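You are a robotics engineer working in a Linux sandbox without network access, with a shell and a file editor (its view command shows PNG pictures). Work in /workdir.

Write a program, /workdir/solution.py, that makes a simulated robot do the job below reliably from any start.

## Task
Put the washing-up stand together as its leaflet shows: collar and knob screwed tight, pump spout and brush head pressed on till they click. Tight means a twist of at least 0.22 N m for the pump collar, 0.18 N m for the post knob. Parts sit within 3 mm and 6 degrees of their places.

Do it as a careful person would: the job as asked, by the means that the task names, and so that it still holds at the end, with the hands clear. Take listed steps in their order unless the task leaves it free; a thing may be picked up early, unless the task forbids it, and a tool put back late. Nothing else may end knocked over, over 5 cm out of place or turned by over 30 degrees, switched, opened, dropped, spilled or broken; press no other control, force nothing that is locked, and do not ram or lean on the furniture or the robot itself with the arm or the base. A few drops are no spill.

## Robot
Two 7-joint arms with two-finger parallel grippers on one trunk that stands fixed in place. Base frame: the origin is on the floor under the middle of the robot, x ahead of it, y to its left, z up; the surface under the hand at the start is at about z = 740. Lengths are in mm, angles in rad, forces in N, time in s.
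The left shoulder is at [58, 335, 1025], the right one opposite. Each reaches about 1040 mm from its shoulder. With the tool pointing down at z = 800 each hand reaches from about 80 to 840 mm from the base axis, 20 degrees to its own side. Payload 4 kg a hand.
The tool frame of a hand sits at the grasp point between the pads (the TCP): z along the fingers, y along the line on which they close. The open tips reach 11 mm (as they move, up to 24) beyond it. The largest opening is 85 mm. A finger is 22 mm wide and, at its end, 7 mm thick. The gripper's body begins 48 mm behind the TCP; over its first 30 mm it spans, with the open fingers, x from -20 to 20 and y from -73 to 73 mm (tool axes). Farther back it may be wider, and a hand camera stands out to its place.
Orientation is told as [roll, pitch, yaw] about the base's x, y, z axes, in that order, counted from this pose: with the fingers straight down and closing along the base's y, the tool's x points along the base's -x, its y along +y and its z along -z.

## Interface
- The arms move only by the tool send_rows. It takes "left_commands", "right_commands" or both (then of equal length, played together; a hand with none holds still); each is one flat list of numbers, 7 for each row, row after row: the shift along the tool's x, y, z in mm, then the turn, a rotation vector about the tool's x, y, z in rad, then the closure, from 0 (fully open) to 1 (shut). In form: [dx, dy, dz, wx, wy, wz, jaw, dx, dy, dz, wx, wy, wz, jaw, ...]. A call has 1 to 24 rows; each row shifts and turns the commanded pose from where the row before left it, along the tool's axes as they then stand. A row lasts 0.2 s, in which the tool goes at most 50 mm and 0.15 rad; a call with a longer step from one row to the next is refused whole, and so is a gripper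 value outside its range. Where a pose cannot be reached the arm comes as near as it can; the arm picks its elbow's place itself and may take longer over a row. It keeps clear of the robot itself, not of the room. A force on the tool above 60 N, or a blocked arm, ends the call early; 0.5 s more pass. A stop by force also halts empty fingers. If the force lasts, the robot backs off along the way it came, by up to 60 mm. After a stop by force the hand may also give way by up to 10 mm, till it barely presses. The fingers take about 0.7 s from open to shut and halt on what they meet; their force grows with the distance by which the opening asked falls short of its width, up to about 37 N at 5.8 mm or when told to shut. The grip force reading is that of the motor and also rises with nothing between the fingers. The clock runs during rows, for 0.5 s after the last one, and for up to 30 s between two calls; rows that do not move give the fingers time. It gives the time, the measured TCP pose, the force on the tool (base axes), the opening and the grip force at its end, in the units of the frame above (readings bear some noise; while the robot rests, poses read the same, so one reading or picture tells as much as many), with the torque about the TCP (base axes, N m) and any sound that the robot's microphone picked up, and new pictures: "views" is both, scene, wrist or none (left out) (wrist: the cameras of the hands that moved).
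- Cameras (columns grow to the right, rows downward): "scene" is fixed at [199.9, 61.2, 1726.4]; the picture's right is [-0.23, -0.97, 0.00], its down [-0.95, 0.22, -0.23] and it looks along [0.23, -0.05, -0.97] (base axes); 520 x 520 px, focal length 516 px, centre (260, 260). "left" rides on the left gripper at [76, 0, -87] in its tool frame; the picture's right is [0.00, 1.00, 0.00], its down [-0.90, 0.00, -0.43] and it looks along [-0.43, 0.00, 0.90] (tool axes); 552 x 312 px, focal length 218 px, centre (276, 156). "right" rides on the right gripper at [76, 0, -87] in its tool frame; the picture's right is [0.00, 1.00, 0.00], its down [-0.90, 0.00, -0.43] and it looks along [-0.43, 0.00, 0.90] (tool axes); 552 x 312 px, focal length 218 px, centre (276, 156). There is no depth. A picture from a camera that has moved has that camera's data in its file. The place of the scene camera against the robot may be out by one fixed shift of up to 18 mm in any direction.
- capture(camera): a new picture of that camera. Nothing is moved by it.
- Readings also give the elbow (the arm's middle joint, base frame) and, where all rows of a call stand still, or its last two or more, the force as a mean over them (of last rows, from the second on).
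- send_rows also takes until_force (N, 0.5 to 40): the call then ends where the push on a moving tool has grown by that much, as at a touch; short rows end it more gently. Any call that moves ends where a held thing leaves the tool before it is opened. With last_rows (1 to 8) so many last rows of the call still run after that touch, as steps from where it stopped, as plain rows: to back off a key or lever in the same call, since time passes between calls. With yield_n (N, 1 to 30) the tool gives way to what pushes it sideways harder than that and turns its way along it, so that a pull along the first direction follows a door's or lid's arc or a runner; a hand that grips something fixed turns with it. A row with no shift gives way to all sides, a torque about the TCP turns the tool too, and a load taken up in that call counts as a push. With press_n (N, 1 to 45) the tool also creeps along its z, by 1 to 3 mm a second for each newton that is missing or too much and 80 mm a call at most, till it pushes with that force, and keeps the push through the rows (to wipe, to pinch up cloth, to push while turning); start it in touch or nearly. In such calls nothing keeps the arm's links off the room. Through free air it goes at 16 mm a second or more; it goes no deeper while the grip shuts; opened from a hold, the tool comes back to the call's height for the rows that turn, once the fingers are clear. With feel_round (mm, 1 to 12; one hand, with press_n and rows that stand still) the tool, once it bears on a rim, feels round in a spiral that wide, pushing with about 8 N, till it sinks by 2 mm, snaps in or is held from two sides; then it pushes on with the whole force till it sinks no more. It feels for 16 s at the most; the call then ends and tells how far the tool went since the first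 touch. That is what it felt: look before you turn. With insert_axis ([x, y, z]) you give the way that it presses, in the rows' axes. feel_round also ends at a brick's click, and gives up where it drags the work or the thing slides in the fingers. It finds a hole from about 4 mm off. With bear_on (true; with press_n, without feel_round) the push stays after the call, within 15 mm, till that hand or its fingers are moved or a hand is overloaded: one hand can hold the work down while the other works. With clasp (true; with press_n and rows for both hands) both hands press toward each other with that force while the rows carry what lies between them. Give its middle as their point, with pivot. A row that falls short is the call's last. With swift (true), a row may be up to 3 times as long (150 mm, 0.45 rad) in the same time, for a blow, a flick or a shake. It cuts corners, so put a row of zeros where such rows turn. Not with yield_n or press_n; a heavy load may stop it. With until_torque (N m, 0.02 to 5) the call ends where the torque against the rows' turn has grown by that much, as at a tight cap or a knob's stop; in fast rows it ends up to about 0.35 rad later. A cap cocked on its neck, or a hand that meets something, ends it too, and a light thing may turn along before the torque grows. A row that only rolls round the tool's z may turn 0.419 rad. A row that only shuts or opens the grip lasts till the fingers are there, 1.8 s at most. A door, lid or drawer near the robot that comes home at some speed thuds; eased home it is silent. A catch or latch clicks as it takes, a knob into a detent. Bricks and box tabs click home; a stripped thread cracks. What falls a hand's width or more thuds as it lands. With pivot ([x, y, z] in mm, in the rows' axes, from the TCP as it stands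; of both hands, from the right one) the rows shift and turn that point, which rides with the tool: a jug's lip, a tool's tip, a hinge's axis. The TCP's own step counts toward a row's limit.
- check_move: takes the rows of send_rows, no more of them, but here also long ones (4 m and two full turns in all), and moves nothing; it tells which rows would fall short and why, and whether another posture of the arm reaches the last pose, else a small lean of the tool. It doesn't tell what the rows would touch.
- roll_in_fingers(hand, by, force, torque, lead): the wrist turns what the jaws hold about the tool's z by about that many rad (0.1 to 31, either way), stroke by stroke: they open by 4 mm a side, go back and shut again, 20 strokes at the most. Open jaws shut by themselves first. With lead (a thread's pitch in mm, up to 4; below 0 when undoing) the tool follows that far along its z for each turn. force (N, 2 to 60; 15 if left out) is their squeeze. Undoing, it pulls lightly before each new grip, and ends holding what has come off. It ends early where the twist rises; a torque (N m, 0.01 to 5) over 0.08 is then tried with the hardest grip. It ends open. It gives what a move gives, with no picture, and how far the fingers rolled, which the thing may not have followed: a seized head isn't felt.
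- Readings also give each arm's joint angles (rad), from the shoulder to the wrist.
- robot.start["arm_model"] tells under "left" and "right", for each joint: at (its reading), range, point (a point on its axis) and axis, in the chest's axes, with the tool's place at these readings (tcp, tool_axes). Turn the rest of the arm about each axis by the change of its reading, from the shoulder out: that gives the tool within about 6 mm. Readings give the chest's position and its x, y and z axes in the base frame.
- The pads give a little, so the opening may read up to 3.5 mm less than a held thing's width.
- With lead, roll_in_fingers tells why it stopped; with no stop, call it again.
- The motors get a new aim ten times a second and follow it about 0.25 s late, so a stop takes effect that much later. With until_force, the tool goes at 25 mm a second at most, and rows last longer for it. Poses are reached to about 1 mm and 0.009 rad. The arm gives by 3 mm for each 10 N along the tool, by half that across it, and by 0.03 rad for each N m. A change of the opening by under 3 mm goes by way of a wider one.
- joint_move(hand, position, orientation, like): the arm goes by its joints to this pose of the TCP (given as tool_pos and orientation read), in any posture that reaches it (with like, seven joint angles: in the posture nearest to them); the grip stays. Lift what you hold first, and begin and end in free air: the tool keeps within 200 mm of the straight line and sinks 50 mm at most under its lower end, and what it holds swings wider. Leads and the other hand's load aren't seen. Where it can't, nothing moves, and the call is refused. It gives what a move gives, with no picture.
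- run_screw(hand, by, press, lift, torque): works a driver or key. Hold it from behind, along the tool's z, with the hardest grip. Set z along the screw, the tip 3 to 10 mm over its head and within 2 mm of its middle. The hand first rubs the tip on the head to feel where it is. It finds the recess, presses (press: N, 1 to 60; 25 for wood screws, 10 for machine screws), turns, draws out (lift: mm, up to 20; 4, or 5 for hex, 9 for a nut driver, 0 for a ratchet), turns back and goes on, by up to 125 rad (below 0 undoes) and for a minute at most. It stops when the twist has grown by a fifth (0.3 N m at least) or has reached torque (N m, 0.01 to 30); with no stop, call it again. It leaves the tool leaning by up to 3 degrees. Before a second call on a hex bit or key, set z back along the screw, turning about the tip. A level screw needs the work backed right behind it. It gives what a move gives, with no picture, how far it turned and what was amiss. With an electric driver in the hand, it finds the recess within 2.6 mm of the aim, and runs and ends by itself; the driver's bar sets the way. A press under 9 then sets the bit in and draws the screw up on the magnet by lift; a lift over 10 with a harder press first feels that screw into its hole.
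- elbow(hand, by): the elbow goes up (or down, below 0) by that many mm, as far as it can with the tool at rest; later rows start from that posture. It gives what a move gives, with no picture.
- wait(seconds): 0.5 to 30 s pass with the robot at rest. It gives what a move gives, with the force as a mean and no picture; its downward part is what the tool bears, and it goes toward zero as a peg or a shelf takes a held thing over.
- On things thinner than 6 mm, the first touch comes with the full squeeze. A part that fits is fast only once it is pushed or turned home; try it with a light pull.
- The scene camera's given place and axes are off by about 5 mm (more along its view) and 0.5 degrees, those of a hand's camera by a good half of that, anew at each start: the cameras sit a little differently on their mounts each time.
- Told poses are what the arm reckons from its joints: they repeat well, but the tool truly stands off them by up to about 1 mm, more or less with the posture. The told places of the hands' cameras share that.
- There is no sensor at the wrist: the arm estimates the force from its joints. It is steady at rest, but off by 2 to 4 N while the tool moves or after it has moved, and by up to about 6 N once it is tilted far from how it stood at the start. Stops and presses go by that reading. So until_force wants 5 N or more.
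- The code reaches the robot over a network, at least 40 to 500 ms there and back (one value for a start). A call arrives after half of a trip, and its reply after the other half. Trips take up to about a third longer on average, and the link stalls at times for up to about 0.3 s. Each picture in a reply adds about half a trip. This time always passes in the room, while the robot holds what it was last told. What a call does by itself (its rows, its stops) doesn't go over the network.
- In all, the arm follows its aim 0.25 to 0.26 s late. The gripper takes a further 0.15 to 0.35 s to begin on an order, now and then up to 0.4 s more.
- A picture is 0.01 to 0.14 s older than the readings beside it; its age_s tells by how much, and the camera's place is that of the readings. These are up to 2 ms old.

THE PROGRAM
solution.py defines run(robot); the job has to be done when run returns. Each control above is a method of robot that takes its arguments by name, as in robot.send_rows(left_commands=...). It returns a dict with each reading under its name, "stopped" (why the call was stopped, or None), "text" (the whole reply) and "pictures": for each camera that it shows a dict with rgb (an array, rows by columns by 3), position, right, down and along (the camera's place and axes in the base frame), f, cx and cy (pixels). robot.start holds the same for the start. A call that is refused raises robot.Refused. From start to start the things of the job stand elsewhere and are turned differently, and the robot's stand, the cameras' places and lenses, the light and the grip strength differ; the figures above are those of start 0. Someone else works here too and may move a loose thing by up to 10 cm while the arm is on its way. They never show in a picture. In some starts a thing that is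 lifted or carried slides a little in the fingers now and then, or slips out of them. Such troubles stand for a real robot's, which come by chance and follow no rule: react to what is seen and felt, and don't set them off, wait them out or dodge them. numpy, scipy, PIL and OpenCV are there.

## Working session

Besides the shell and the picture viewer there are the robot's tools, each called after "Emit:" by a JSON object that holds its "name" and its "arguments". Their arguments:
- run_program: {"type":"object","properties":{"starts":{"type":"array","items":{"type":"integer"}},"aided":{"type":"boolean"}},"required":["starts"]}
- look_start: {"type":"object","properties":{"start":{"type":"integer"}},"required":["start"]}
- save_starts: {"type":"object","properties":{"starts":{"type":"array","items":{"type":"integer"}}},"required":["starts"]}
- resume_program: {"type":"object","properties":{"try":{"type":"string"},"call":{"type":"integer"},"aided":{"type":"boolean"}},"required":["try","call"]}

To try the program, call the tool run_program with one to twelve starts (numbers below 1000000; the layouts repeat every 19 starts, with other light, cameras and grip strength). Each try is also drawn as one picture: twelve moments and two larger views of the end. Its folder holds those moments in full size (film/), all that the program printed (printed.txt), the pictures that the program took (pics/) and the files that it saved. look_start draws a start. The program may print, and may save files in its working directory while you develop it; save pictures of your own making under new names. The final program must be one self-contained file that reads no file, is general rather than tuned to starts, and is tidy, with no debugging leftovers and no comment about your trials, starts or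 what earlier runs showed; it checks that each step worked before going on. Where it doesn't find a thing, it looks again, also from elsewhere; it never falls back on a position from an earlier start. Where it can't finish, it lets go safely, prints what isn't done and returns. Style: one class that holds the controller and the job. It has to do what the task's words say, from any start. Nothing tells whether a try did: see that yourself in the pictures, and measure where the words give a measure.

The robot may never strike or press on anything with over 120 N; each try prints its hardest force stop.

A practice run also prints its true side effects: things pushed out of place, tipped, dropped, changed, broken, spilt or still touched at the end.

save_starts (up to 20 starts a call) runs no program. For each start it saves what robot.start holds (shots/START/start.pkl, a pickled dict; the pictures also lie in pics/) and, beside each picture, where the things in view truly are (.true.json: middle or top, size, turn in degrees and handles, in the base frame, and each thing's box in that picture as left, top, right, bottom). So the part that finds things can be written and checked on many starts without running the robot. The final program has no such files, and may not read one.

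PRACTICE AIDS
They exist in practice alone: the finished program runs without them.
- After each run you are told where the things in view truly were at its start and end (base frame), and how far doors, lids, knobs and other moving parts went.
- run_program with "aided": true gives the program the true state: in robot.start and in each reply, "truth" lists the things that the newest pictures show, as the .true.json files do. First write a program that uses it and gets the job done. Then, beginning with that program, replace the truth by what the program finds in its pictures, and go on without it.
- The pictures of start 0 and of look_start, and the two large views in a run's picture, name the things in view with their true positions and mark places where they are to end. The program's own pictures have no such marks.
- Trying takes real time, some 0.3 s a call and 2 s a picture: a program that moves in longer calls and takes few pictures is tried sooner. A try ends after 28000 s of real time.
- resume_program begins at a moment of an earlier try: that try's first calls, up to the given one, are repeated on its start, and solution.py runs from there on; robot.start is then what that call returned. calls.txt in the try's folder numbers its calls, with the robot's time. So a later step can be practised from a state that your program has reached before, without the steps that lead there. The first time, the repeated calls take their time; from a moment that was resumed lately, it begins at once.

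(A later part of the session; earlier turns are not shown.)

Emit:
{"name": "run_program", "arguments": {"starts": [219,220,221,222,223,224,225,217,218,230,231,232], "aided": true}}

```text
start 219: the program ran to its end; ended at 2059 s after 938 calls; force stops 0; side effects: none; picture: runs/032_start219/film.png
truly, at the start (base frame, mm): stand base middle [450.0, 55.0, 753.0], turned -88.0 degrees; soap flask middle [246.0, 15.0, 787.0], turned 78.0 degrees; pump insert middle [466.0, -195.0, 798.0], turned -95.0 degrees; sponge grid middle [257.0, 146.0, 748.0], turned -88.0 degrees; brush pot middle [331.0, 76.0, 761.0], turned 141.0 degrees; brush handle middle [295.0, -250.0, 801.0], turned 25.0 degrees; square post middle [462.0, -251.0, 867.0], turned -95.0 degrees; cloth bar middle [316.0, -135.0, 753.0], turned 13.0 degrees; pump collar middle [591.0, 299.0, 748.0], turned -70.0 degrees; pump spout middle [433.0, 269.0, 752.0], turned -144.0 degrees; brush head middle [430.0, -324.0, 758.0], turned 107.0 degrees; post knob middle [401.0, 343.0, 749.0], turned -63.0 degrees; packing block middle [464.0, -223.0, 775.0], turned -95.0 degrees; stand leaflet middle [701.0, -29.0, 873.0], turned -85.0 degrees; link piece middle [545.0, -295.0, 747.0], turned -90.0 degrees; power block middle [615.0, -297.0, 751.0], turned -90.0 degrees
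truly, at the end (base frame, mm): stand base middle [450.0, 55.0, 753.0], turned -88.0 degrees; soap flask middle [435.0, 139.0, 799.0], turned 3.0 degrees; pump insert middle [434.0, 139.0, 822.0], turned 6.0 degrees; sponge grid middle [426.0, 54.0, 768.0], turned -88.0 degrees; brush pot middle [439.0, -30.0, 773.0], turned -160.0 degrees; brush handle middle [439.0, -30.0, 820.0], turned 38.0 degrees; square post middle [486.0, 56.0, 843.0], turned 0.0 degrees; cloth bar middle [486.0, 56.0, 929.0], turned 89.0 degrees; pump collar middle [435.0, 139.0, 844.0], turned -79.0 degrees; pump spout middle [422.0, 139.0, 876.0], turned -89.0 degrees; brush head middle [439.0, -30.0, 888.0], turned -139.0 degrees; post knob middle [486.0, 56.0, 937.0], turned -46.0 degrees
Looking again: dropped.
Looking again: dropped.
Looking again: dropped.
Looking again: dropped.
The stand is assembled.

start 220: the program ran to its end; ended at 2114 s after 867 calls; force stops 0; side effects: none; picture: runs/032_start220/film.png
truly, at the start (base frame, mm): stand base middle [610.0, 74.0, 753.0], turned -90.0 degrees; soap flask middle [501.0, 262.0, 787.0], turned -14.0 degrees; pump insert middle [610.0, -125.0, 798.0], turned -112.0 degrees; sponge grid middle [363.0, 31.0, 748.0], turned -45.0 degrees; brush pot middle [451.0, -54.0, 761.0], turned 90.0 degrees; brush handle middle [337.0, -138.0, 801.0], turned -87.0 degrees; square post middle [589.0, -177.0, 867.0], turned -112.0 degrees; cloth bar middle [502.0, 76.0, 753.0], turned -104.0 degrees; pump collar middle [406.0, 335.0, 748.0], turned 134.0 degrees; pump spout middle [381.0, 206.0, 752.0], turned -153.0 degrees; brush head middle [409.0, -141.0, 758.0], turned -52.0 degrees; post knob middle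 [515.0, -64.0, 749.0], turned 15.0 degrees; packing block middle [599.0, -151.0, 775.0], turned -112.0 degrees; link piece middle [645.0, -295.0, 747.0], turned -90.0 degrees
truly, at the end (base frame, mm): stand base middle [610.0, 74.0, 753.0], turned -90.0 degrees; soap flask middle [598.0, 159.0, 799.0], turned 1.0 degrees; sponge grid middle [586.0, 74.0, 768.0], turned -89.0 degrees; brush pot middle [596.0, -12.0, 773.0], turned 163.0 degrees; brush handle middle [596.0, -12.0, 820.0], turned -92.0 degrees; square post middle [646.0, 74.0, 843.0], turned -91.0 degrees; cloth bar middle [646.0, 74.0, 929.0], turned -92.0 degrees; pump collar middle [598.0, 159.0, 844.0], turned 110.0 degrees; pump spout middle [585.0, 159.0, 876.0], turned -90.0 degrees; brush head middle [596.0, -12.0, 888.0], turned -36.0 degrees; post knob middle [646.0, 74.0, 937.0], turned 85.0 degrees
Looking again: dropped.
Looking again: dropped.
Looking again: the pot has left the fingers.
Looking again: the knob is not where it was.
Looking again: dropped.
Correcting: the post has slid in the fingers.
Looking again: dropped.
The stand is assembled.

start 221: the program ran to its end; ended at 1774 s after 776 calls; force stops 0; side effects: none; picture: runs/032_start221/film.png
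truly, at the start (base frame, mm): stand base middle [528.0, 56.0, 753.0], turned -91.0 degrees; soap flask middle [654.0, -2.0, 787.0], turned -78.0 degrees; pump insert middle [636.0, -101.0, 798.0], turned -73.0 degrees; sponge grid middle [413.0, 139.0, 748.0], turned -79.0 degrees; brush pot middle [431.0, -125.0, 761.0], turned 83.0 degrees; brush handle middle [413.0, -257.0, 801.0], turned -75.0 degrees; square post middle [653.0, -155.0, 867.0], turned -73.0 degrees; cloth bar middle [379.0, -24.0, 753.0], turned -137.0 degrees; pump collar middle [647.0, 152.0, 748.0], turned -151.0 degrees; pump spout middle [335.0, 247.0, 752.0], turned -129.0 degrees; brush head middle [496.0, -193.0, 758.0], turned 75.0 degrees; post knob middle [494.0, -117.0, 749.0], turned 50.0 degrees; packing block middle [645.0, -128.0, 775.0], turned -73.0 degrees; link piece middle [645.0, -295.0, 747.0], turned -90.0 degrees
truly, at the end (base frame, mm): stand base middle [528.0, 56.0, 753.0], turned -91.0 degrees; soap flask middle [518.0, 141.0, 799.0], turned -90.0 degrees; sponge grid middle [504.0, 56.0, 768.0], turned -91.0 degrees; brush pot middle [513.0, -29.0, 773.0], turned 121.0 degrees; brush handle middle [514.0, -29.0, 820.0], turned 58.0 degrees; square post middle [564.0, 55.0, 843.0], turned -2.0 degrees; cloth bar middle [564.0, 55.0, 929.0], turned -92.0 degrees; pump collar middle [518.0, 141.0, 844.0], turned -154.0 degrees; pump spout middle [505.0, 142.0, 876.0], turned -92.0 degrees; brush head middle [514.0, -29.0, 888.0], turned 64.0 degrees; post knob middle [564.0, 55.0, 937.0], turned 1.0 degrees
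Looking again: the flask is not where it was.
Looking again: dropped.
Looking again: dropped.
Looking again: dropped.
Looking again: dropped.
The stand is assembled.

start 222: the program ran to its end; ended at 2442 s after 964 calls; force stops 6, the hardest at 88 N; side effects: none; picture: runs/032_start222/film.png
truly, at the start (base frame, mm): stand base middle [566.0, 133.0, 753.0], turned -86.0 degrees; soap flask middle [567.0, 349.0, 787.0], turned -1.0 degrees; pump insert middle [482.0, -32.0, 750.0], turned -105.0 degrees; sponge grid middle [301.0, 252.0, 748.0], turned 83.0 degrees; brush pot middle [445.0, -107.0, 761.0], turned 149.0 degrees; brush handle middle [452.0, -176.0, 801.0], turned -144.0 degrees; square post middle [549.0, -131.0, 867.0], turned -95.0 degrees; cloth bar middle [334.0, 33.0, 753.0], turned -120.0 degrees; pump collar middle [387.0, 180.0, 748.0], turned -167.0 degrees; pump spout middle [464.0, 486.0, 752.0], turned -34.0 degrees; brush head middle [299.0, -85.0, 758.0], turned -4.0 degrees; post knob middle [311.0, 345.0, 749.0], turned -179.0 degrees; packing block middle [551.0, -103.0, 775.0], turned -95.0 degrees; link piece middle [595.0, -195.0, 747.0], turned -90.0 degrees
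truly, at the end (base frame, mm): stand base middle [566.0, 133.0, 753.0], turned -86.0 degrees; soap flask middle [411.0, -272.0, 787.0], turned -58.0 degrees; pump insert middle [411.0, -271.0, 810.0], turned -21.0 degrees; sponge grid middle [542.0, 132.0, 768.0], turned 94.0 degrees; brush pot middle [558.0, 47.0, 773.0], turned 153.0 degrees; brush handle middle [558.0, 47.0, 820.0], turned -166.0 degrees; square post middle [602.0, 135.0, 843.0], turned -87.0 degrees; cloth bar middle [602.0, 135.0, 929.0], turned -87.0 degrees; pump collar middle [411.0, -272.0, 832.0], turned -174.0 degrees; pump spout middle [387.0, -201.0, 749.0], turned 88.0 degrees; brush head middle [558.0, 47.0, 888.0], turned 33.0 degrees; post knob middle [602.0, 135.0, 937.0], turned 90.0 degrees
Looking again: dropped.
Looking again: dropped.
Setback: the spout does not sit right.
Setback: the spout does not go into its place.
Looking again: dropped.
Looking again: the spout is not where it was.
Looking again: dropped.
Correcting: the knob has slid in the fingers.
The stand is assembled.

start 223: the program ran to its end; ended at 2871 s after 1062 calls; force stops 0; side effects: none; picture: runs/032_start223/film.png
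truly, at the start (base frame, mm): stand base middle [575.0, 33.0, 753.0], turned 92.0 degrees; soap flask middle [510.0, 282.0, 787.0], turned 105.0 degrees; pump insert middle [560.0, -150.0, 798.0], turned -77.0 degrees; sponge grid middle [368.0, 91.0, 748.0], turned -86.0 degrees; brush pot middle [470.0, -234.0, 761.0], turned 40.0 degrees; brush handle middle [460.0, -126.0, 801.0], turned -172.0 degrees; square post middle [572.0, -204.0, 867.0], turned -77.0 degrees; cloth bar middle [450.0, 46.0, 753.0], turned -83.0 degrees; pump collar middle [667.0, 316.0, 748.0], turned 56.0 degrees; pump spout middle [372.0, 209.0, 752.0], turned -141.0 degrees; brush head middle [475.0, -310.0, 758.0], turned 170.0 degrees; post knob middle [345.0, -119.0, 749.0], turned -78.0 degrees; packing block middle [566.0, -177.0, 775.0], turned -77.0 degrees; link piece middle [645.0, -295.0, 747.0], turned -90.0 degrees; power block middle [715.0, -297.0, 751.0], turned -90.0 degrees; lamp module middle [715.0, -398.0, 751.0], turned -90.0 degrees
truly, at the end (base frame, mm): stand base middle [575.0, 33.0, 753.0], turned 92.0 degrees; soap flask middle [590.0, -52.0, 799.0], turned 3.0 degrees; sponge grid middle [599.0, 33.0, 768.0], turned -89.0 degrees; brush pot middle [479.0, -274.0, 763.0], turned -115.0 degrees; brush handle middle [460.0, -126.0, 801.0], turned -172.0 degrees; square post middle [539.0, 32.0, 843.0], turned -90.0 degrees; cloth bar middle [539.0, 32.0, 929.0], turned -91.0 degrees; pump collar middle [590.0, -52.0, 844.0], turned -50.0 degrees; pump spout middle [602.0, -51.0, 876.0], turned 91.0 degrees; brush head middle [472.0, -317.0, 758.0], turned 166.0 degrees; post knob middle [539.0, 32.0, 937.0], turned -153.0 degrees
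Looking again: dropped.
Looking again: dropped.
Setback: the pot is not to be seen.
Looking again: dropped.
Looking again: the collar has left the fingers.
Looking again: the collar has left the fingers.
Correcting: the bar has slid in the fingers.
The stand is assembled.

start 224: the program ran to its end; ended at 3414 s after 1410 calls; force stops 0; side effects: none; picture: runs/032_start224/film.png
truly, at the start (base frame, mm): stand base middle [478.0, 54.0, 753.0], turned 79.0 degrees; soap flask middle [531.0, 344.0, 787.0], turned -114.0 degrees; pump insert middle [570.0, -153.0, 798.0], turned -88.0 degrees; sponge grid middle [457.0, -163.0, 748.0], turned 107.0 degrees; brush pot middle [304.0, -40.0, 761.0], turned 154.0 degrees; brush handle middle [390.0, -281.0, 801.0], turned -127.0 degrees; square post middle [572.0, -209.0, 867.0], turned -88.0 degrees; cloth bar middle [365.0, -20.0, 753.0], turned -90.0 degrees; pump collar middle [311.0, 161.0, 748.0], turned 49.0 degrees; pump spout middle [466.0, 246.0, 752.0], turned -65.0 degrees; brush head middle [368.0, -213.0, 758.0], turned -57.0 degrees; post knob middle [280.0, -132.0, 749.0], turned -40.0 degrees; packing block middle [571.0, -181.0, 775.0], turned -88.0 degrees; link piece middle [595.0, -295.0, 747.0], turned -90.0 degrees; stand leaflet middle [773.0, -8.0, 873.0], turned -83.0 degrees; power block middle [665.0, -297.0, 751.0], turned -90.0 degrees
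truly, at the end (base frame, mm): stand base middle [478.0, 54.0, 753.0], turned 79.0 degrees; soap flask middle [457.0, -104.0, 779.0], turned -96.0 degrees; pump insert middle [462.0, -125.0, 770.0], turned 2.0 degrees; sponge grid middle [501.0, 50.0, 768.0], turned 80.0 degrees; brush pot middle [507.0, 136.0, 773.0], turned 155.0 degrees; square post middle [442.0, 60.0, 843.0], turned -12.0 degrees; cloth bar middle [442.0, 61.0, 929.0], turned -103.0 degrees; pump collar middle [464.0, -145.0, 761.0], turned 1.0 degrees; pump spout middle [399.0, 336.0, 752.0], turned 120.0 degrees; brush head middle [507.0, 135.0, 888.0], turned 55.0 degrees; post knob middle [442.0, 60.0, 937.0], turned -160.0 degrees
Looking again: dropped.
Looking again: the grid is gone.
Looking again: dropped.
Looking again: the bar is not where it was.
Looking again: dropped.
Setback: the spout does not sit right.
Setback: the spout does not go into its place.
Setback: the spout does not go into its place.
Setback: the spout does not go into its place.
Looking again: dropped.
The stand is assembled.

start 225: the program ran to its end; ended at 2047 s after 867 calls; force stops 0; side effects: none; picture: runs/032_start225/film.png
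truly, at the start (base frame, mm): stand base middle [520.0, 29.0, 753.0], turned -63.0 degrees; soap flask middle [578.0, 246.0, 787.0], turned -132.0 degrees; pump insert middle [605.0, -172.0, 798.0], turned -82.0 degrees; sponge grid middle [311.0, 131.0, 748.0], turned -91.0 degrees; brush pot middle [311.0, -178.0, 761.0], turned -89.0 degrees; brush handle middle [346.0, -263.0, 801.0], turned -31.0 degrees; square post middle [613.0, -227.0, 867.0], turned -82.0 degrees; cloth bar middle [314.0, -11.0, 753.0], turned -60.0 degrees; pump collar middle [479.0, 251.0, 748.0], turned -132.0 degrees; pump spout middle [305.0, 227.0, 752.0], turned 25.0 degrees; brush head middle [526.0, -180.0, 758.0], turned -127.0 degrees; post knob middle [413.0, 265.0, 749.0], turned -77.0 degrees; packing block middle [609.0, -200.0, 775.0], turned -82.0 degrees; link piece middle [595.0, -295.0, 747.0], turned -90.0 degrees; power block middle [665.0, -297.0, 751.0], turned -90.0 degrees; stand leaflet middle [767.0, -1.0, 873.0], turned -90.0 degrees
truly, at the end (base frame, mm): stand base middle [520.0, 29.0, 753.0], turned -63.0 degrees; soap flask middle [470.0, 100.0, 799.0], turned 117.0 degrees; sponge grid middle [498.0, 19.0, 768.0], turned -63.0 degrees; brush pot middle [547.0, -53.0, 773.0], turned -31.0 degrees; brush handle middle [548.0, -53.0, 820.0], turned -29.0 degrees; square post middle [552.0, 46.0, 843.0], turned -63.0 degrees; cloth bar middle [552.0, 46.0, 929.0], turned -63.0 degrees; pump collar middle [470.0, 100.0, 844.0], turned -175.0 degrees; pump spout middle [459.0, 95.0, 876.0], turned -64.0 degrees; brush head middle [547.0, -53.0, 888.0], turned 24.0 degrees; post knob middle [552.0, 46.0, 937.0], turned -164.0 degrees
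Looking again: the flask is not where it was.
Looking again: dropped.
Correcting: the collar has slid in the fingers.
Looking again: dropped.
Looking again: the head has left the fingers.
Looking again: the bar has left the fingers.
Looking again: dropped.
The stand is assembled.

start 217: the program ran to its end; ended at 2173 s after 896 calls; force stops 0; side effects: none; picture: runs/032_start217/film.png
truly, at the start (base frame, mm): stand base middle [422.0, 123.0, 753.0], turned -91.0 degrees; soap flask middle [548.0, 79.0, 787.0], turned 131.0 degrees; pump insert middle [563.0, -99.0, 798.0], turned -87.0 degrees; sponge grid middle [300.0, 340.0, 748.0], turned -132.0 degrees; brush pot middle [278.0, 120.0, 761.0], turned -34.0 degrees; brush handle middle [369.0, -141.0, 801.0], turned 107.0 degrees; square post middle [565.0, -154.0, 867.0], turned -87.0 degrees; cloth bar middle [280.0, -94.0, 753.0], turned 62.0 degrees; pump collar middle [562.0, 253.0, 748.0], turned 172.0 degrees; pump spout middle [550.0, 313.0, 752.0], turned -106.0 degrees; brush head middle [443.0, -194.0, 758.0], turned 104.0 degrees; post knob middle [271.0, 227.0, 749.0], turned 104.0 degrees; packing block middle [564.0, -126.0, 775.0], turned -87.0 degrees; link piece middle [545.0, -245.0, 747.0], turned -90.0 degrees; stand leaflet middle [732.0, 78.0, 873.0], turned -98.0 degrees; power block middle [615.0, -247.0, 751.0], turned -90.0 degrees
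truly, at the end (base frame, mm): stand base middle [422.0, 123.0, 753.0], turned -91.0 degrees; soap flask middle [411.0, 209.0, 799.0], turned 180.0 degrees; sponge grid middle [398.0, 123.0, 768.0], turned 89.0 degrees; brush pot middle [406.0, 38.0, 773.0], turned -57.0 degrees; brush handle middle [407.0, 38.0, 820.0], turned 121.0 degrees; square post middle [458.0, 123.0, 843.0], turned 179.0 degrees; cloth bar middle [434.0, 58.0, 786.0], turned 132.0 degrees; pump collar middle [411.0, 209.0, 844.0], turned 94.0 degrees; pump spout middle [399.0, 209.0, 876.0], turned -91.0 degrees; brush head middle [407.0, 38.0, 888.0], turned 166.0 degrees; post knob middle [271.0, 227.0, 749.0], turned 104.0 degrees
Looking again: dropped.
Looking again: dropped.
Correcting: the spout has slid in the fingers.
Looking again: dropped.
Looking again: dropped.
Setback: neither hand can bring the bar to its place.
Setback: neither hand can bring the bar to its place.
Setback: neither hand can bring the bar to its place.
Setback: neither hand can bring the bar to its place.
The stand is assembled.

start 218: the program ran to its end; ended at 2379 s after 831 calls; force stops 0; side effects: wu spout on the floor; picture: runs/032_start218/film.png
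truly, at the start (base frame, mm): stand base middle [467.0, 109.0, 753.0], turned -89.0 degrees; soap flask middle [322.0, 260.0, 787.0], turned -107.0 degrees; pump insert middle [493.0, -85.0, 798.0], turned -89.0 degrees; sponge grid middle [623.0, 116.0, 748.0], turned -150.0 degrees; brush pot middle [334.0, -113.0, 761.0], turned 73.0 degrees; brush handle middle [286.0, -194.0, 801.0], turned 20.0 degrees; square post middle [494.0, -141.0, 867.0], turned -89.0 degrees; cloth bar middle [370.0, 35.0, 753.0], turned -90.0 degrees; pump collar middle [532.0, 319.0, 748.0], turned -131.0 degrees; pump spout middle [329.0, 142.0, 752.0], turned -4.0 degrees; brush head middle [373.0, -188.0, 758.0], turned 16.0 degrees; post knob middle [295.0, 21.0, 749.0], turned 43.0 degrees; packing block middle [494.0, -113.0, 775.0], turned -89.0 degrees; link piece middle [595.0, -245.0, 747.0], turned -90.0 degrees; power block middle [665.0, -247.0, 751.0], turned -90.0 degrees; link piece middle [735.0, -250.0, 747.0], turned -90.0 degrees
truly, at the end (base frame, mm): stand base middle [467.0, 109.0, 753.0], turned -89.0 degrees; soap flask middle [453.0, 193.0, 799.0], turned -88.0 degrees; pump insert middle [453.0, 193.0, 822.0], turned -155.0 degrees; sponge grid middle [443.0, 108.0, 768.0], turned 91.0 degrees; brush pot middle [455.0, 23.0, 773.0], turned 102.0 degrees; brush handle middle [456.0, 23.0, 820.0], turned 25.0 degrees; square post middle [503.0, 109.0, 843.0], turned 0.0 degrees; cloth bar middle [503.0, 109.0, 929.0], turned -90.0 degrees; pump collar middle [453.0, 193.0, 844.0], turned 179.0 degrees; brush head middle [456.0, 23.0, 888.0], turned 18.0 degrees; post knob middle [503.0, 109.0, 937.0], turned 85.0 degrees
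Looking again: dropped.
Looking again: dropped.
Looking again: dropped.
Setback: neither hand can bring the spout to its place.
Setback: neither hand can bring the spout to its place.
Setback: neither hand can bring the spout to its place.
Setback: neither hand can bring the spout to its place.
Looking again: dropped.
The stand is assembled.

start 230: the program ran to its end; ended at 2055 s after 819 calls; force stops 0; side effects: none; picture: runs/032_start230/film.png
truly, at the start (base frame, mm): stand base middle [482.0, 77.0, 753.0], turned -89.0 degrees; soap flask middle [555.0, 361.0, 787.0], turned 175.0 degrees; pump insert middle [524.0, -100.0, 798.0], turned -102.0 degrees; sponge grid middle [349.0, 216.0, 748.0], turned -66.0 degrees; brush pot middle [420.0, -281.0, 761.0], turned 129.0 degrees; brush handle middle [596.0, -32.0, 801.0], turned -47.0 degrees; square post middle [513.0, -155.0, 867.0], turned -102.0 degrees; cloth bar middle [383.0, 44.0, 753.0], turned -96.0 degrees; pump collar middle [373.0, 307.0, 748.0], turned -54.0 degrees; pump spout middle [316.0, 90.0, 752.0], turned -10.0 degrees; brush head middle [619.0, 41.0, 758.0], turned 143.0 degrees; post knob middle [453.0, 346.0, 749.0], turned -172.0 degrees; packing block middle [518.0, -127.0, 775.0], turned -102.0 degrees; link piece middle [595.0, -245.0, 747.0], turned -90.0 degrees; power block middle [665.0, -247.0, 751.0], turned -90.0 degrees
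truly, at the end (base frame, mm): stand base middle [482.0, 77.0, 753.0], turned -89.0 degrees; soap flask middle [468.0, 162.0, 799.0], turned -88.0 degrees; sponge grid middle [458.0, 77.0, 768.0], turned -90.0 degrees; brush pot middle [470.0, -7.0, 773.0], turned 162.0 degrees; brush handle middle [471.0, -7.0, 820.0], turned -45.0 degrees; square post middle [518.0, 78.0, 843.0], turned 179.0 degrees; cloth bar middle [518.0, 78.0, 929.0], turned -91.0 degrees; pump collar middle [468.0, 162.0, 844.0], turned -77.0 degrees; pump spout middle [456.0, 162.0, 876.0], turned -88.0 degrees; brush head middle [471.0, -7.0, 889.0], turned 153.0 degrees; post knob middle [518.0, 78.0, 937.0], turned 81.0 degrees
Looking again: dropped.
Looking again: dropped.
Looking again: dropped.
Looking again: dropped.
The stand is assembled.

start 231: the program ran to its end; ended at 2170 s after 847 calls; force stops 6, the hardest at 90 N; side effects: none; picture: runs/032_start231/film.png
truly, at the start (base frame, mm): stand base middle [512.0, 57.0, 753.0], turned -93.0 degrees; soap flask middle [635.0, 155.0, 787.0], turned 19.0 degrees; pump insert middle [655.0, -129.0, 798.0], turned -70.0 degrees; sponge grid middle [453.0, 330.0, 748.0], turned -78.0 degrees; brush pot middle [527.0, -323.0, 761.0], turned -57.0 degrees; brush handle middle [374.0, -255.0, 801.0], turned -25.0 degrees; square post middle [674.0, -181.0, 867.0], turned -70.0 degrees; cloth bar middle [378.0, 99.0, 753.0], turned -112.0 degrees; pump collar middle [620.0, -33.0, 748.0], turned -62.0 degrees; pump spout middle [576.0, 305.0, 752.0], turned -137.0 degrees; brush head middle [445.0, -178.0, 758.0], turned 57.0 degrees; post knob middle [363.0, 262.0, 749.0], turned -24.0 degrees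; packing block middle [665.0, -155.0, 775.0], turned -70.0 degrees
truly, at the end (base frame, mm): stand base middle [512.0, 57.0, 753.0], turned -93.0 degrees; soap flask middle [534.0, 328.0, 787.0], turned -11.0 degrees; pump insert middle [534.0, 328.0, 810.0], turned -22.0 degrees; sponge grid middle [489.0, 58.0, 768.0], turned -92.0 degrees; brush pot middle [495.0, -27.0, 773.0], turned -18.0 degrees; brush handle middle [496.0, -27.0, 820.0], turned 64.0 degrees; square post middle [549.0, 56.0, 843.0], turned -2.0 degrees; cloth bar middle [475.0, 67.0, 789.0], turned -102.0 degrees; pump collar middle [534.0, 328.0, 832.0], turned -68.0 degrees; brush head middle [495.0, -27.0, 888.0], turned 65.0 degrees; post knob middle [363.0, 262.0, 749.0], turned -24.0 degrees
Looking again: dropped.
Looking again: dropped.
Looking again: the collar is not where it was.
Setback: the spout does not sit right.
Setback: the spout does not go into its place.
Looking again: dropped.
Setback: neither hand can bring the bar to its place.
Setback: neither hand can bring the bar to its place.
Setback: neither hand can bring the bar to its place.
Setback: neither hand can bring the bar to its place.
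The stand is assembled.

start 232: the program ran to its end; ended at 1721 s after 724 calls; force stops 0; side effects: none; picture: runs/032_start232/film.png
truly, at the start (base frame, mm): stand base middle [535.0, 35.0, 753.0], turned -90.0 degrees; soap flask middle [491.0, 292.0, 787.0], turned -112.0 degrees; pump insert middle [527.0, -135.0, 798.0], turned -100.0 degrees; sponge grid middle [361.0, 259.0, 748.0], turned 92.0 degrees; brush pot middle [405.0, -278.0, 761.0], turned 44.0 degrees; brush handle middle [489.0, -293.0, 801.0], turned -71.0 degrees; square post middle [517.0, -191.0, 867.0], turned -100.0 degrees; cloth bar middle [380.0, -38.0, 753.0], turned 46.0 degrees; pump collar middle [645.0, 90.0, 748.0], turned -32.0 degrees; pump spout middle [620.0, 270.0, 752.0], turned 127.0 degrees; brush head middle [416.0, 104.0, 758.0], turned -24.0 degrees; post knob middle [414.0, -173.0, 749.0], turned -75.0 degrees; packing block middle [522.0, -163.0, 775.0], turned -100.0 degrees; stand leaflet middle [836.0, 79.0, 873.0], turned -75.0 degrees
truly, at the end (base frame, mm): stand base middle [535.0, 35.0, 753.0], turned -90.0 degrees; soap flask middle [523.0, 120.0, 799.0], turned 1.0 degrees; sponge grid middle [512.0, 34.0, 768.0], turned -90.0 degrees; brush pot middle [522.0, -49.0, 773.0], turned 57.0 degrees; brush handle middle [522.0, -49.0, 820.0], turned -51.0 degrees; square post middle [571.0, 35.0, 843.0], turned -2.0 degrees; cloth bar middle [571.0, 35.0, 929.0], turned 87.0 degrees; pump collar middle [523.0, 120.0, 844.0], turned -32.0 degrees; pump spout middle [511.0, 121.0, 876.0], turned -91.0 degrees; brush head middle [522.0, -49.0, 888.0], turned -34.0 degrees; post knob middle [571.0, 35.0, 937.0], turned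 -162.0 degrees
Looking again: dropped.
Looking again: dropped.
Looking again: dropped.
Looking again: dropped.
The stand is assembled.
```

```bash
cd /workdir && diff -r src src_031_backup; cat src/h_fit.py
```

```text
diff -r src/e_control.py src_031_backup/e_control.py
4,7c4
<     """The controller and the job.
< 
<     A step raises LookupError where it loses its part, and RuntimeError where it cannot be finished.
<     """
---
>     """The controller and the job. A step that cannot be finished raises RuntimeError."""
diff -r src/f_job.py src_031_backup/f_job.py
185d184
<             print(f"Looking again: the {thing.name} is not where it was.")
diff -r src/g_grasp.py src_031_backup/g_grasp.py
187,190c187
<         thing, before = hand.load, hand.load.pose
<         self.measure(thing, views, SAGGED + thing.sway, SLID)
<         if np.linalg.norm(carry(thing.pose - before, thing.pivot)) > NEAR_ENOUGH:
<             print(f"Correcting: the {thing.name} has slid in the fingers.")
---
>         self.measure(hand.load, views, SAGGED + hand.load.sway, SLID)
204,206c201
<         """Puts the load, if there is one, on a free spot, in any way in which it rests there."""
<         if hand.load is None:
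<             return
---
>         """Puts the load on a free spot, in any way in which it rests there."""
213,214c208
<                 self.set_down(hand, min(options, key=COST).place)
<                 return
---
>                 return self.set_down(hand, min(options, key=COST).place)
diff -r src/h_fit.py src_031_backup/h_fit.py
115,119c115,116
<     def in_place(self, thing, hand, turned, felt):
<         """Looks at the thing from two sides; tells whether it sits where it belongs.
< 
<         A thing that was felt to go home counts as there unless the pictures show otherwise.
<         """
---
>     def in_place(self, thing, hand, turned):
>         """Looks at the thing from two sides; tells whether it sits where it belongs."""
125c122
<         if not self.measure(free, views, SEATED + thing.sway, ANYHOW) and not felt:
---
>         if not self.measure(free, views, SEATED + thing.sway, ANYHOW):
155c152
<             try:
---
>             with suppress(LookupError):
163,164d159
<             except LookupError as trouble:
<                 print(f"Looking again: {trouble}.")
173c168
<                 with suppress(LookupError):
---
>                 if hand.load:
180c175
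<                 thing.fitted = self.in_place(thing, plan.hand, plan.turned, fast and thing.loose > 0) and fast
---
>                 thing.fitted = self.in_place(thing, plan.hand, plan.turned) and fast
182c177
<                 print(f"Setback: {trouble}.")
---
>                 fault = str(trouble)
186,187c181,182
<             print(f"Setback: the {thing.name} does not sit {'right' if fast else 'fast'}.")
<             if thing.twist:
---
>             fault = f"the {thing.name} does not sit {'right' if fast else 'fast'}"
>             if thing.twist or thing.loose and fast:
189c184
<         raise RuntimeError(f"the {thing.name} could not be fitted")
---
>         raise RuntimeError(fault)
194c189,190
<             self.put_aside(hand)
---
>             if hand.load:
>                 self.put_aside(hand)
209c205
<         except (RuntimeError, LookupError, ValueError, self.robot.Refused) as trouble:
---
>         except (RuntimeError, self.robot.Refused) as trouble:

    # ------------------------------------------------------------- fitting

    def standing_proud(self, hand):
        """How far the load stands above its place."""
        return (self.tool(hand) @ hand.load.pose)[2, 3] - self.home_of(hand.load)[2, 3]

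    def aim(self, hand, turned, height):
        """The tool's pose that holds the load so high above its place."""
        return shifted(self.home_of(hand.load) @ turned, height * UP) @ inverse(hand.load.pose)

    def measure_place(self, thing, views):
        """Measures the stand, and the part of it that the thing goes on; tells whether they are there."""
        host = self.parts[thing.on]
        seen = self.measure(self.base, views, CLOSE_BY * [1, 1, 0, 1, 1, 1])
        return host is not self.base and self.measure(host, views, SEATED + host.sway) or seen

    def line_up(self, hand, turned):
        """Brings the load to just above the mouth of its place."""
        thing = hand.load
        for _ in range(4):
            views = self.study(hand, self.aim(hand, turned, thing.depth + HOVER))
            self.check_grip(hand, views)
            if self.notice_changes(hand, views):
                continue
            if not self.measure_place(thing, views):
                self.find_again(self.base, hand)
                continue
            for height in (8, 2.5):
                if self.follow(hand, [self.aim(hand, turned, thing.depth + height)], 5, until_force=12)["stopped"]:
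                    break
            return
        raise RuntimeError(f"the place for the {thing.name} is not to be made out")

    def sink(self, hand, till):
        """Lowers the load with a light push, feeling round where it catches; tells whether it got there."""
        catches, doubt = 0, 0 if hand.load.loose else min(3.5, hand.load.depth / 4.5)
        while catches < 2:
            before = self.standing_proud(hand)
            self.press(hand, LIGHT_PUSH, np.clip((before - till) / 7 + 1.2, 1.2, 3))
            stalled = self.standing_proud(hand) > before - 6
            if stalled and self.standing_proud(hand) > till + doubt:
                before = self.standing_proud(hand)
                self.press(hand, LIGHT_PUSH, 1, feel_round=3)
                catches += 1 if self.standing_proud(hand) < before - 1.5 else 2
            if self.standing_proud(hand) <= till + doubt * stalled:
                return self.standing_proud(hand) > -4
        return False

    def seat(self, hand, turned):
        """Slides the load into its place as far as it goes with a light push."""
        thing = hand.load
        self.clicked = False
        for _ in range(4):
            self.line_up(hand, turned)
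            if thing.depth > 50:
                self.follow(hand, [self.aim(hand, turned, 32)], 5, until_force=9)
            if self.sink(hand, thing.loose + 2.5) or self.clicked:
                return
            self.ease_off(hand)
            self.shift(hand, (thing.depth + HOVER - self.standing_proud(hand)) * UP, 8)
        raise RuntimeError(f"the {thing.name} does not go into its place")

    def click(self, hand):
        """Presses the load on till it clicks: first in the grip, then with the finger tips on its top."""
        thing, grip = hand.load, hand.load.pose
        for force in (13, 17):
            if not self.clicked:
                self.press(hand, force, 1.6)
        self.release(hand)
        if not self.clicked:
            above = self.tool(hand)
            self.set_gap(hand, 0)
            self.follow(hand, [thing.pose @ inverse(grip)], 5, until_force=8)
            for force in (20, 30, 40):
                if not self.clicked:
                    self.press(hand, force, 1.4)
            self.follow(hand, [above], 10)
            self.set_gap(hand, 60)
        return self.clicked

    def wrist_room(self, hand, spot, gap):
        """The widest span of the wrist's roll in which the hand, standing at the spot, is clear."""
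        rolls = np.pi + STROKE * np.linspace(-0.5, 0.5, 13)
        now, obstacles = posture(hand, self.tool(hand)), self.obstacles(hand)
        spans, count = ndimage.label([self.clearance(tool_pose(spot, now.heading + roll), gap, obstacles) > 1
                                      for roll in rolls])
        free = rolls[spans == 1 + np.bincount(spans)[1:].argmax()] if count else []
        return (free[0], free[-1]) if len(free) > 2 else now.roll + np.array([-0.2, 0.2])

    def screw(self, hand):
        """Turns the load down its thread, stroke by stroke, till it has twice resisted more than its twist."""
        self.ease_off(hand)
        thing = self.unload(hand)
        grasp = thing.grasps[0].pose
        lowest = (self.home_of(thing) @ grasp)[:3, 3]
        end, begin = self.wrist_room(hand, lowest, thing.width + OPEN_WIDE)
        stops, sunk = [False], 0
        while sum(stops[-3:]) < 2 and sunk < 2 * thing.loose:
            stroke = float(np.clip(posture(hand, self.tool(hand)).roll - end, 0.3, 0.8 if stops[-1] else STROKE))
            reply = self.call("roll_in_fingers", hand=hand.name, by=stroke, force=60, lead=thing.lead,
                              torque=thing.twist * (1.6 if stops[-1] else 1.35))
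            if self.gap(hand) < thing.width:
                self.shift(hand, 2 * HOVER * UP)
                raise LookupError(f"the {thing.name} has come off")
            stops.append("twist" in str(reply["stopped"]))
            sunk += thing.lead * stroke / (2 * np.pi)
            hand.closure = 1 - self.gap(hand) / 85
            spot = lowest + max(0, thing.loose - 1 - sunk) * UP
            start = tool_pose(spot, posture(hand, tool_pose(spot, 0)).heading + begin)
            self.follow(hand, swing(hand, self.tool(hand), self.roll(hand), start))
        self.follow(hand, [self.tool(hand) @ clear_of(thing, inverse(grasp))], 12)
        return sum(stops[-3:]) == 2

    def in_place(self, thing, hand, turned, felt):
        """Looks at the thing from two sides; tells whether it sits where it belongs.

        A thing that was felt to go home counts as there unless the pictures show otherwise.
        """
        thing.pose = self.home_of(thing) @ turned
        views = self.study(hand, self.tool(hand))
        self.measure_place(thing, views)
        thing.pose = self.home_of(thing) @ turned
        free = copy(thing)
        if not self.measure(free, views, SEATED + thing.sway, ANYHOW) and not felt:
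            raise LookupError(f"the {thing.name} is not in its place")
        offset = inverse(thing.pose) @ free.pose
        miss = np.linalg.norm((carry(offset, thing.middle) - thing.middle) * (1, 1, 0.6))  # height is seen less well
        askew = np.linalg.norm(turn_vector(offset)) if thing.symmetry else lean_of(offset)
        if miss < NEAR_ENOUGH and askew < SQUARE_ENOUGH:
            self.measure(thing, views, SEATED + thing.sway)
            return True
        thing.pose = free.pose
        return False

    def fasten(self, hand):
        """Makes the seated load fast in the way that it needs, and lets go; tells whether it is fast."""
        if hand.load.twist:
            return self.screw(hand)
        if hand.load.loose:
            return self.click(hand)
        self.release(hand)
        return True

    # ----------------------------------------------------------------- job

    def fetch(self, thing):
        """Brings the thing into its place, by way of the table where it must be turned first; gives the plan."""
        for _ in range(10):
            self.known.clear()
            direct = self.plan_home(thing)
            plan = direct or self.plan_detour(thing)
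            if plan is None:
                break
            try:
                if self.take(thing, plan):
                    if direct:
                        self.seat(plan.hand, plan.turned)
                        return plan
                    self.set_down(plan.hand, plan.goal @ plan.turned)
                if self.inspect(thing):
                    continue
            except LookupError as trouble:
                print(f"Looking again: {trouble}.")
            self.find_again(thing, plan.hand)
        raise RuntimeError(f"neither hand can bring the {thing.name} to its place")

    def mount(self, thing):
        """Fetches one part and fixes it in its place, starting afresh where that fails."""
        self.unmoved, self.shunned = ["leaflet"], []
        for attempt in range(4):
            for hand in (self.left, self.right):
                with suppress(LookupError):
                    self.put_aside(hand)
            if attempt or thing.pose is None:
                self.find_again(thing, self.left if thing.pose is None or thing.pose[1, 3] > 0 else self.right)
            try:
                plan = self.fetch(thing)
                fast = self.fasten(plan.hand)
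                thing.fitted = self.in_place(thing, plan.hand, plan.turned, fast and thing.loose > 0) and fast
            except (LookupError, RuntimeError) as trouble:
                print(f"Setback: {trouble}.")
                continue
            if thing.fitted:
                return
            print(f"Setback: the {thing.name} does not sit {'right' if fast else 'fast'}.")
            if thing.twist:
                break
        raise RuntimeError(f"the {thing.name} could not be fitted")

    def withdraw(self, hand):
        """Puts down what the hand still holds and takes the hand clear."""
        with suppress(RuntimeError, LookupError):
            self.put_aside(hand)
        with suppress(RuntimeError, LookupError):
            if hand.load:
                self.shift(hand, (TABLE - self.tool(hand)[2, 3]) * UP, until_force=LIGHT_PUSH)
                self.release(hand)
            self.park(hand)

    def run(self):
        try:
            self.survey()
            for hand in (self.right, self.left):
                self.calibrate(hand)
            for name in STEPS:
                self.mount(self.parts[name])
            print("The stand is assembled.")
        except (RuntimeError, LookupError, ValueError, self.robot.Refused) as trouble:
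            print(f"Stopped: {trouble}. Not done:", ", ".join(n for n in STEPS if not self.parts[n].fitted))
        for hand in (self.left, self.right):
            self.withdraw(hand)


def run(robot):
    StandAssembler(robot).run()
```

```bash
cd /workdir; cat dev/build.sh; cat dev/ev.sh
```

```text
#!/bin/bash
# build.sh [devfile [checkpoint.pkl]]
cd /workdir
if [ -n "$1" ]; then
python3 - "$2" > /tmp/state.py <<'P'
import sys,base64,pickle
f=sys.argv[1]
if f:
    st=pickle.load(open('/workdir/shots/0/start.pkl','rb'))
    st={'arm_model':st['arm_model'],'pictures':{k:{a:b for a,b in v.items() if a!='rgb'} for k,v in st['pictures'].items()}}
    print('STATE =',base64.b64encode(open(f,'rb').read())); print('START =',base64.b64encode(pickle.dumps(st)))
    print('resume at call',pickle.load(open(f,'rb'))['misc']['ncall'],file=sys.stderr)
else: print('STATE = None')
P
cat $(LC_ALL=C ls src/*.py) dev/hooks.py /tmp/state.py $1 > solution.py; else cat $(LC_ALL=C ls src/*.py) > solution.py; fi
python3 -m py_compile solution.py && wc -l solution.py
#!/bin/bash
# events of a run
for d in /workdir/runs/$1*; do echo "== ${d##*/}"; grep -E 'TAKE FAILED|NO PLAN|NO WAY|SINK FAILED|FIND AGAIN|NOT IN PLACE|DROPPED|GAVE UP|PRINT|Error|left the tool|measure .* False|thud|crack|pop|blocked|force on the tool' $d/log.txt | sed -E 's/^ +(#[0-9]+ [0-9]+s [a-z_]* [lr]) .* el -?[0-9]+/\1/' | cut -c1-${2:-130} | tr -s ' ' | head -${3:-14}; done
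```

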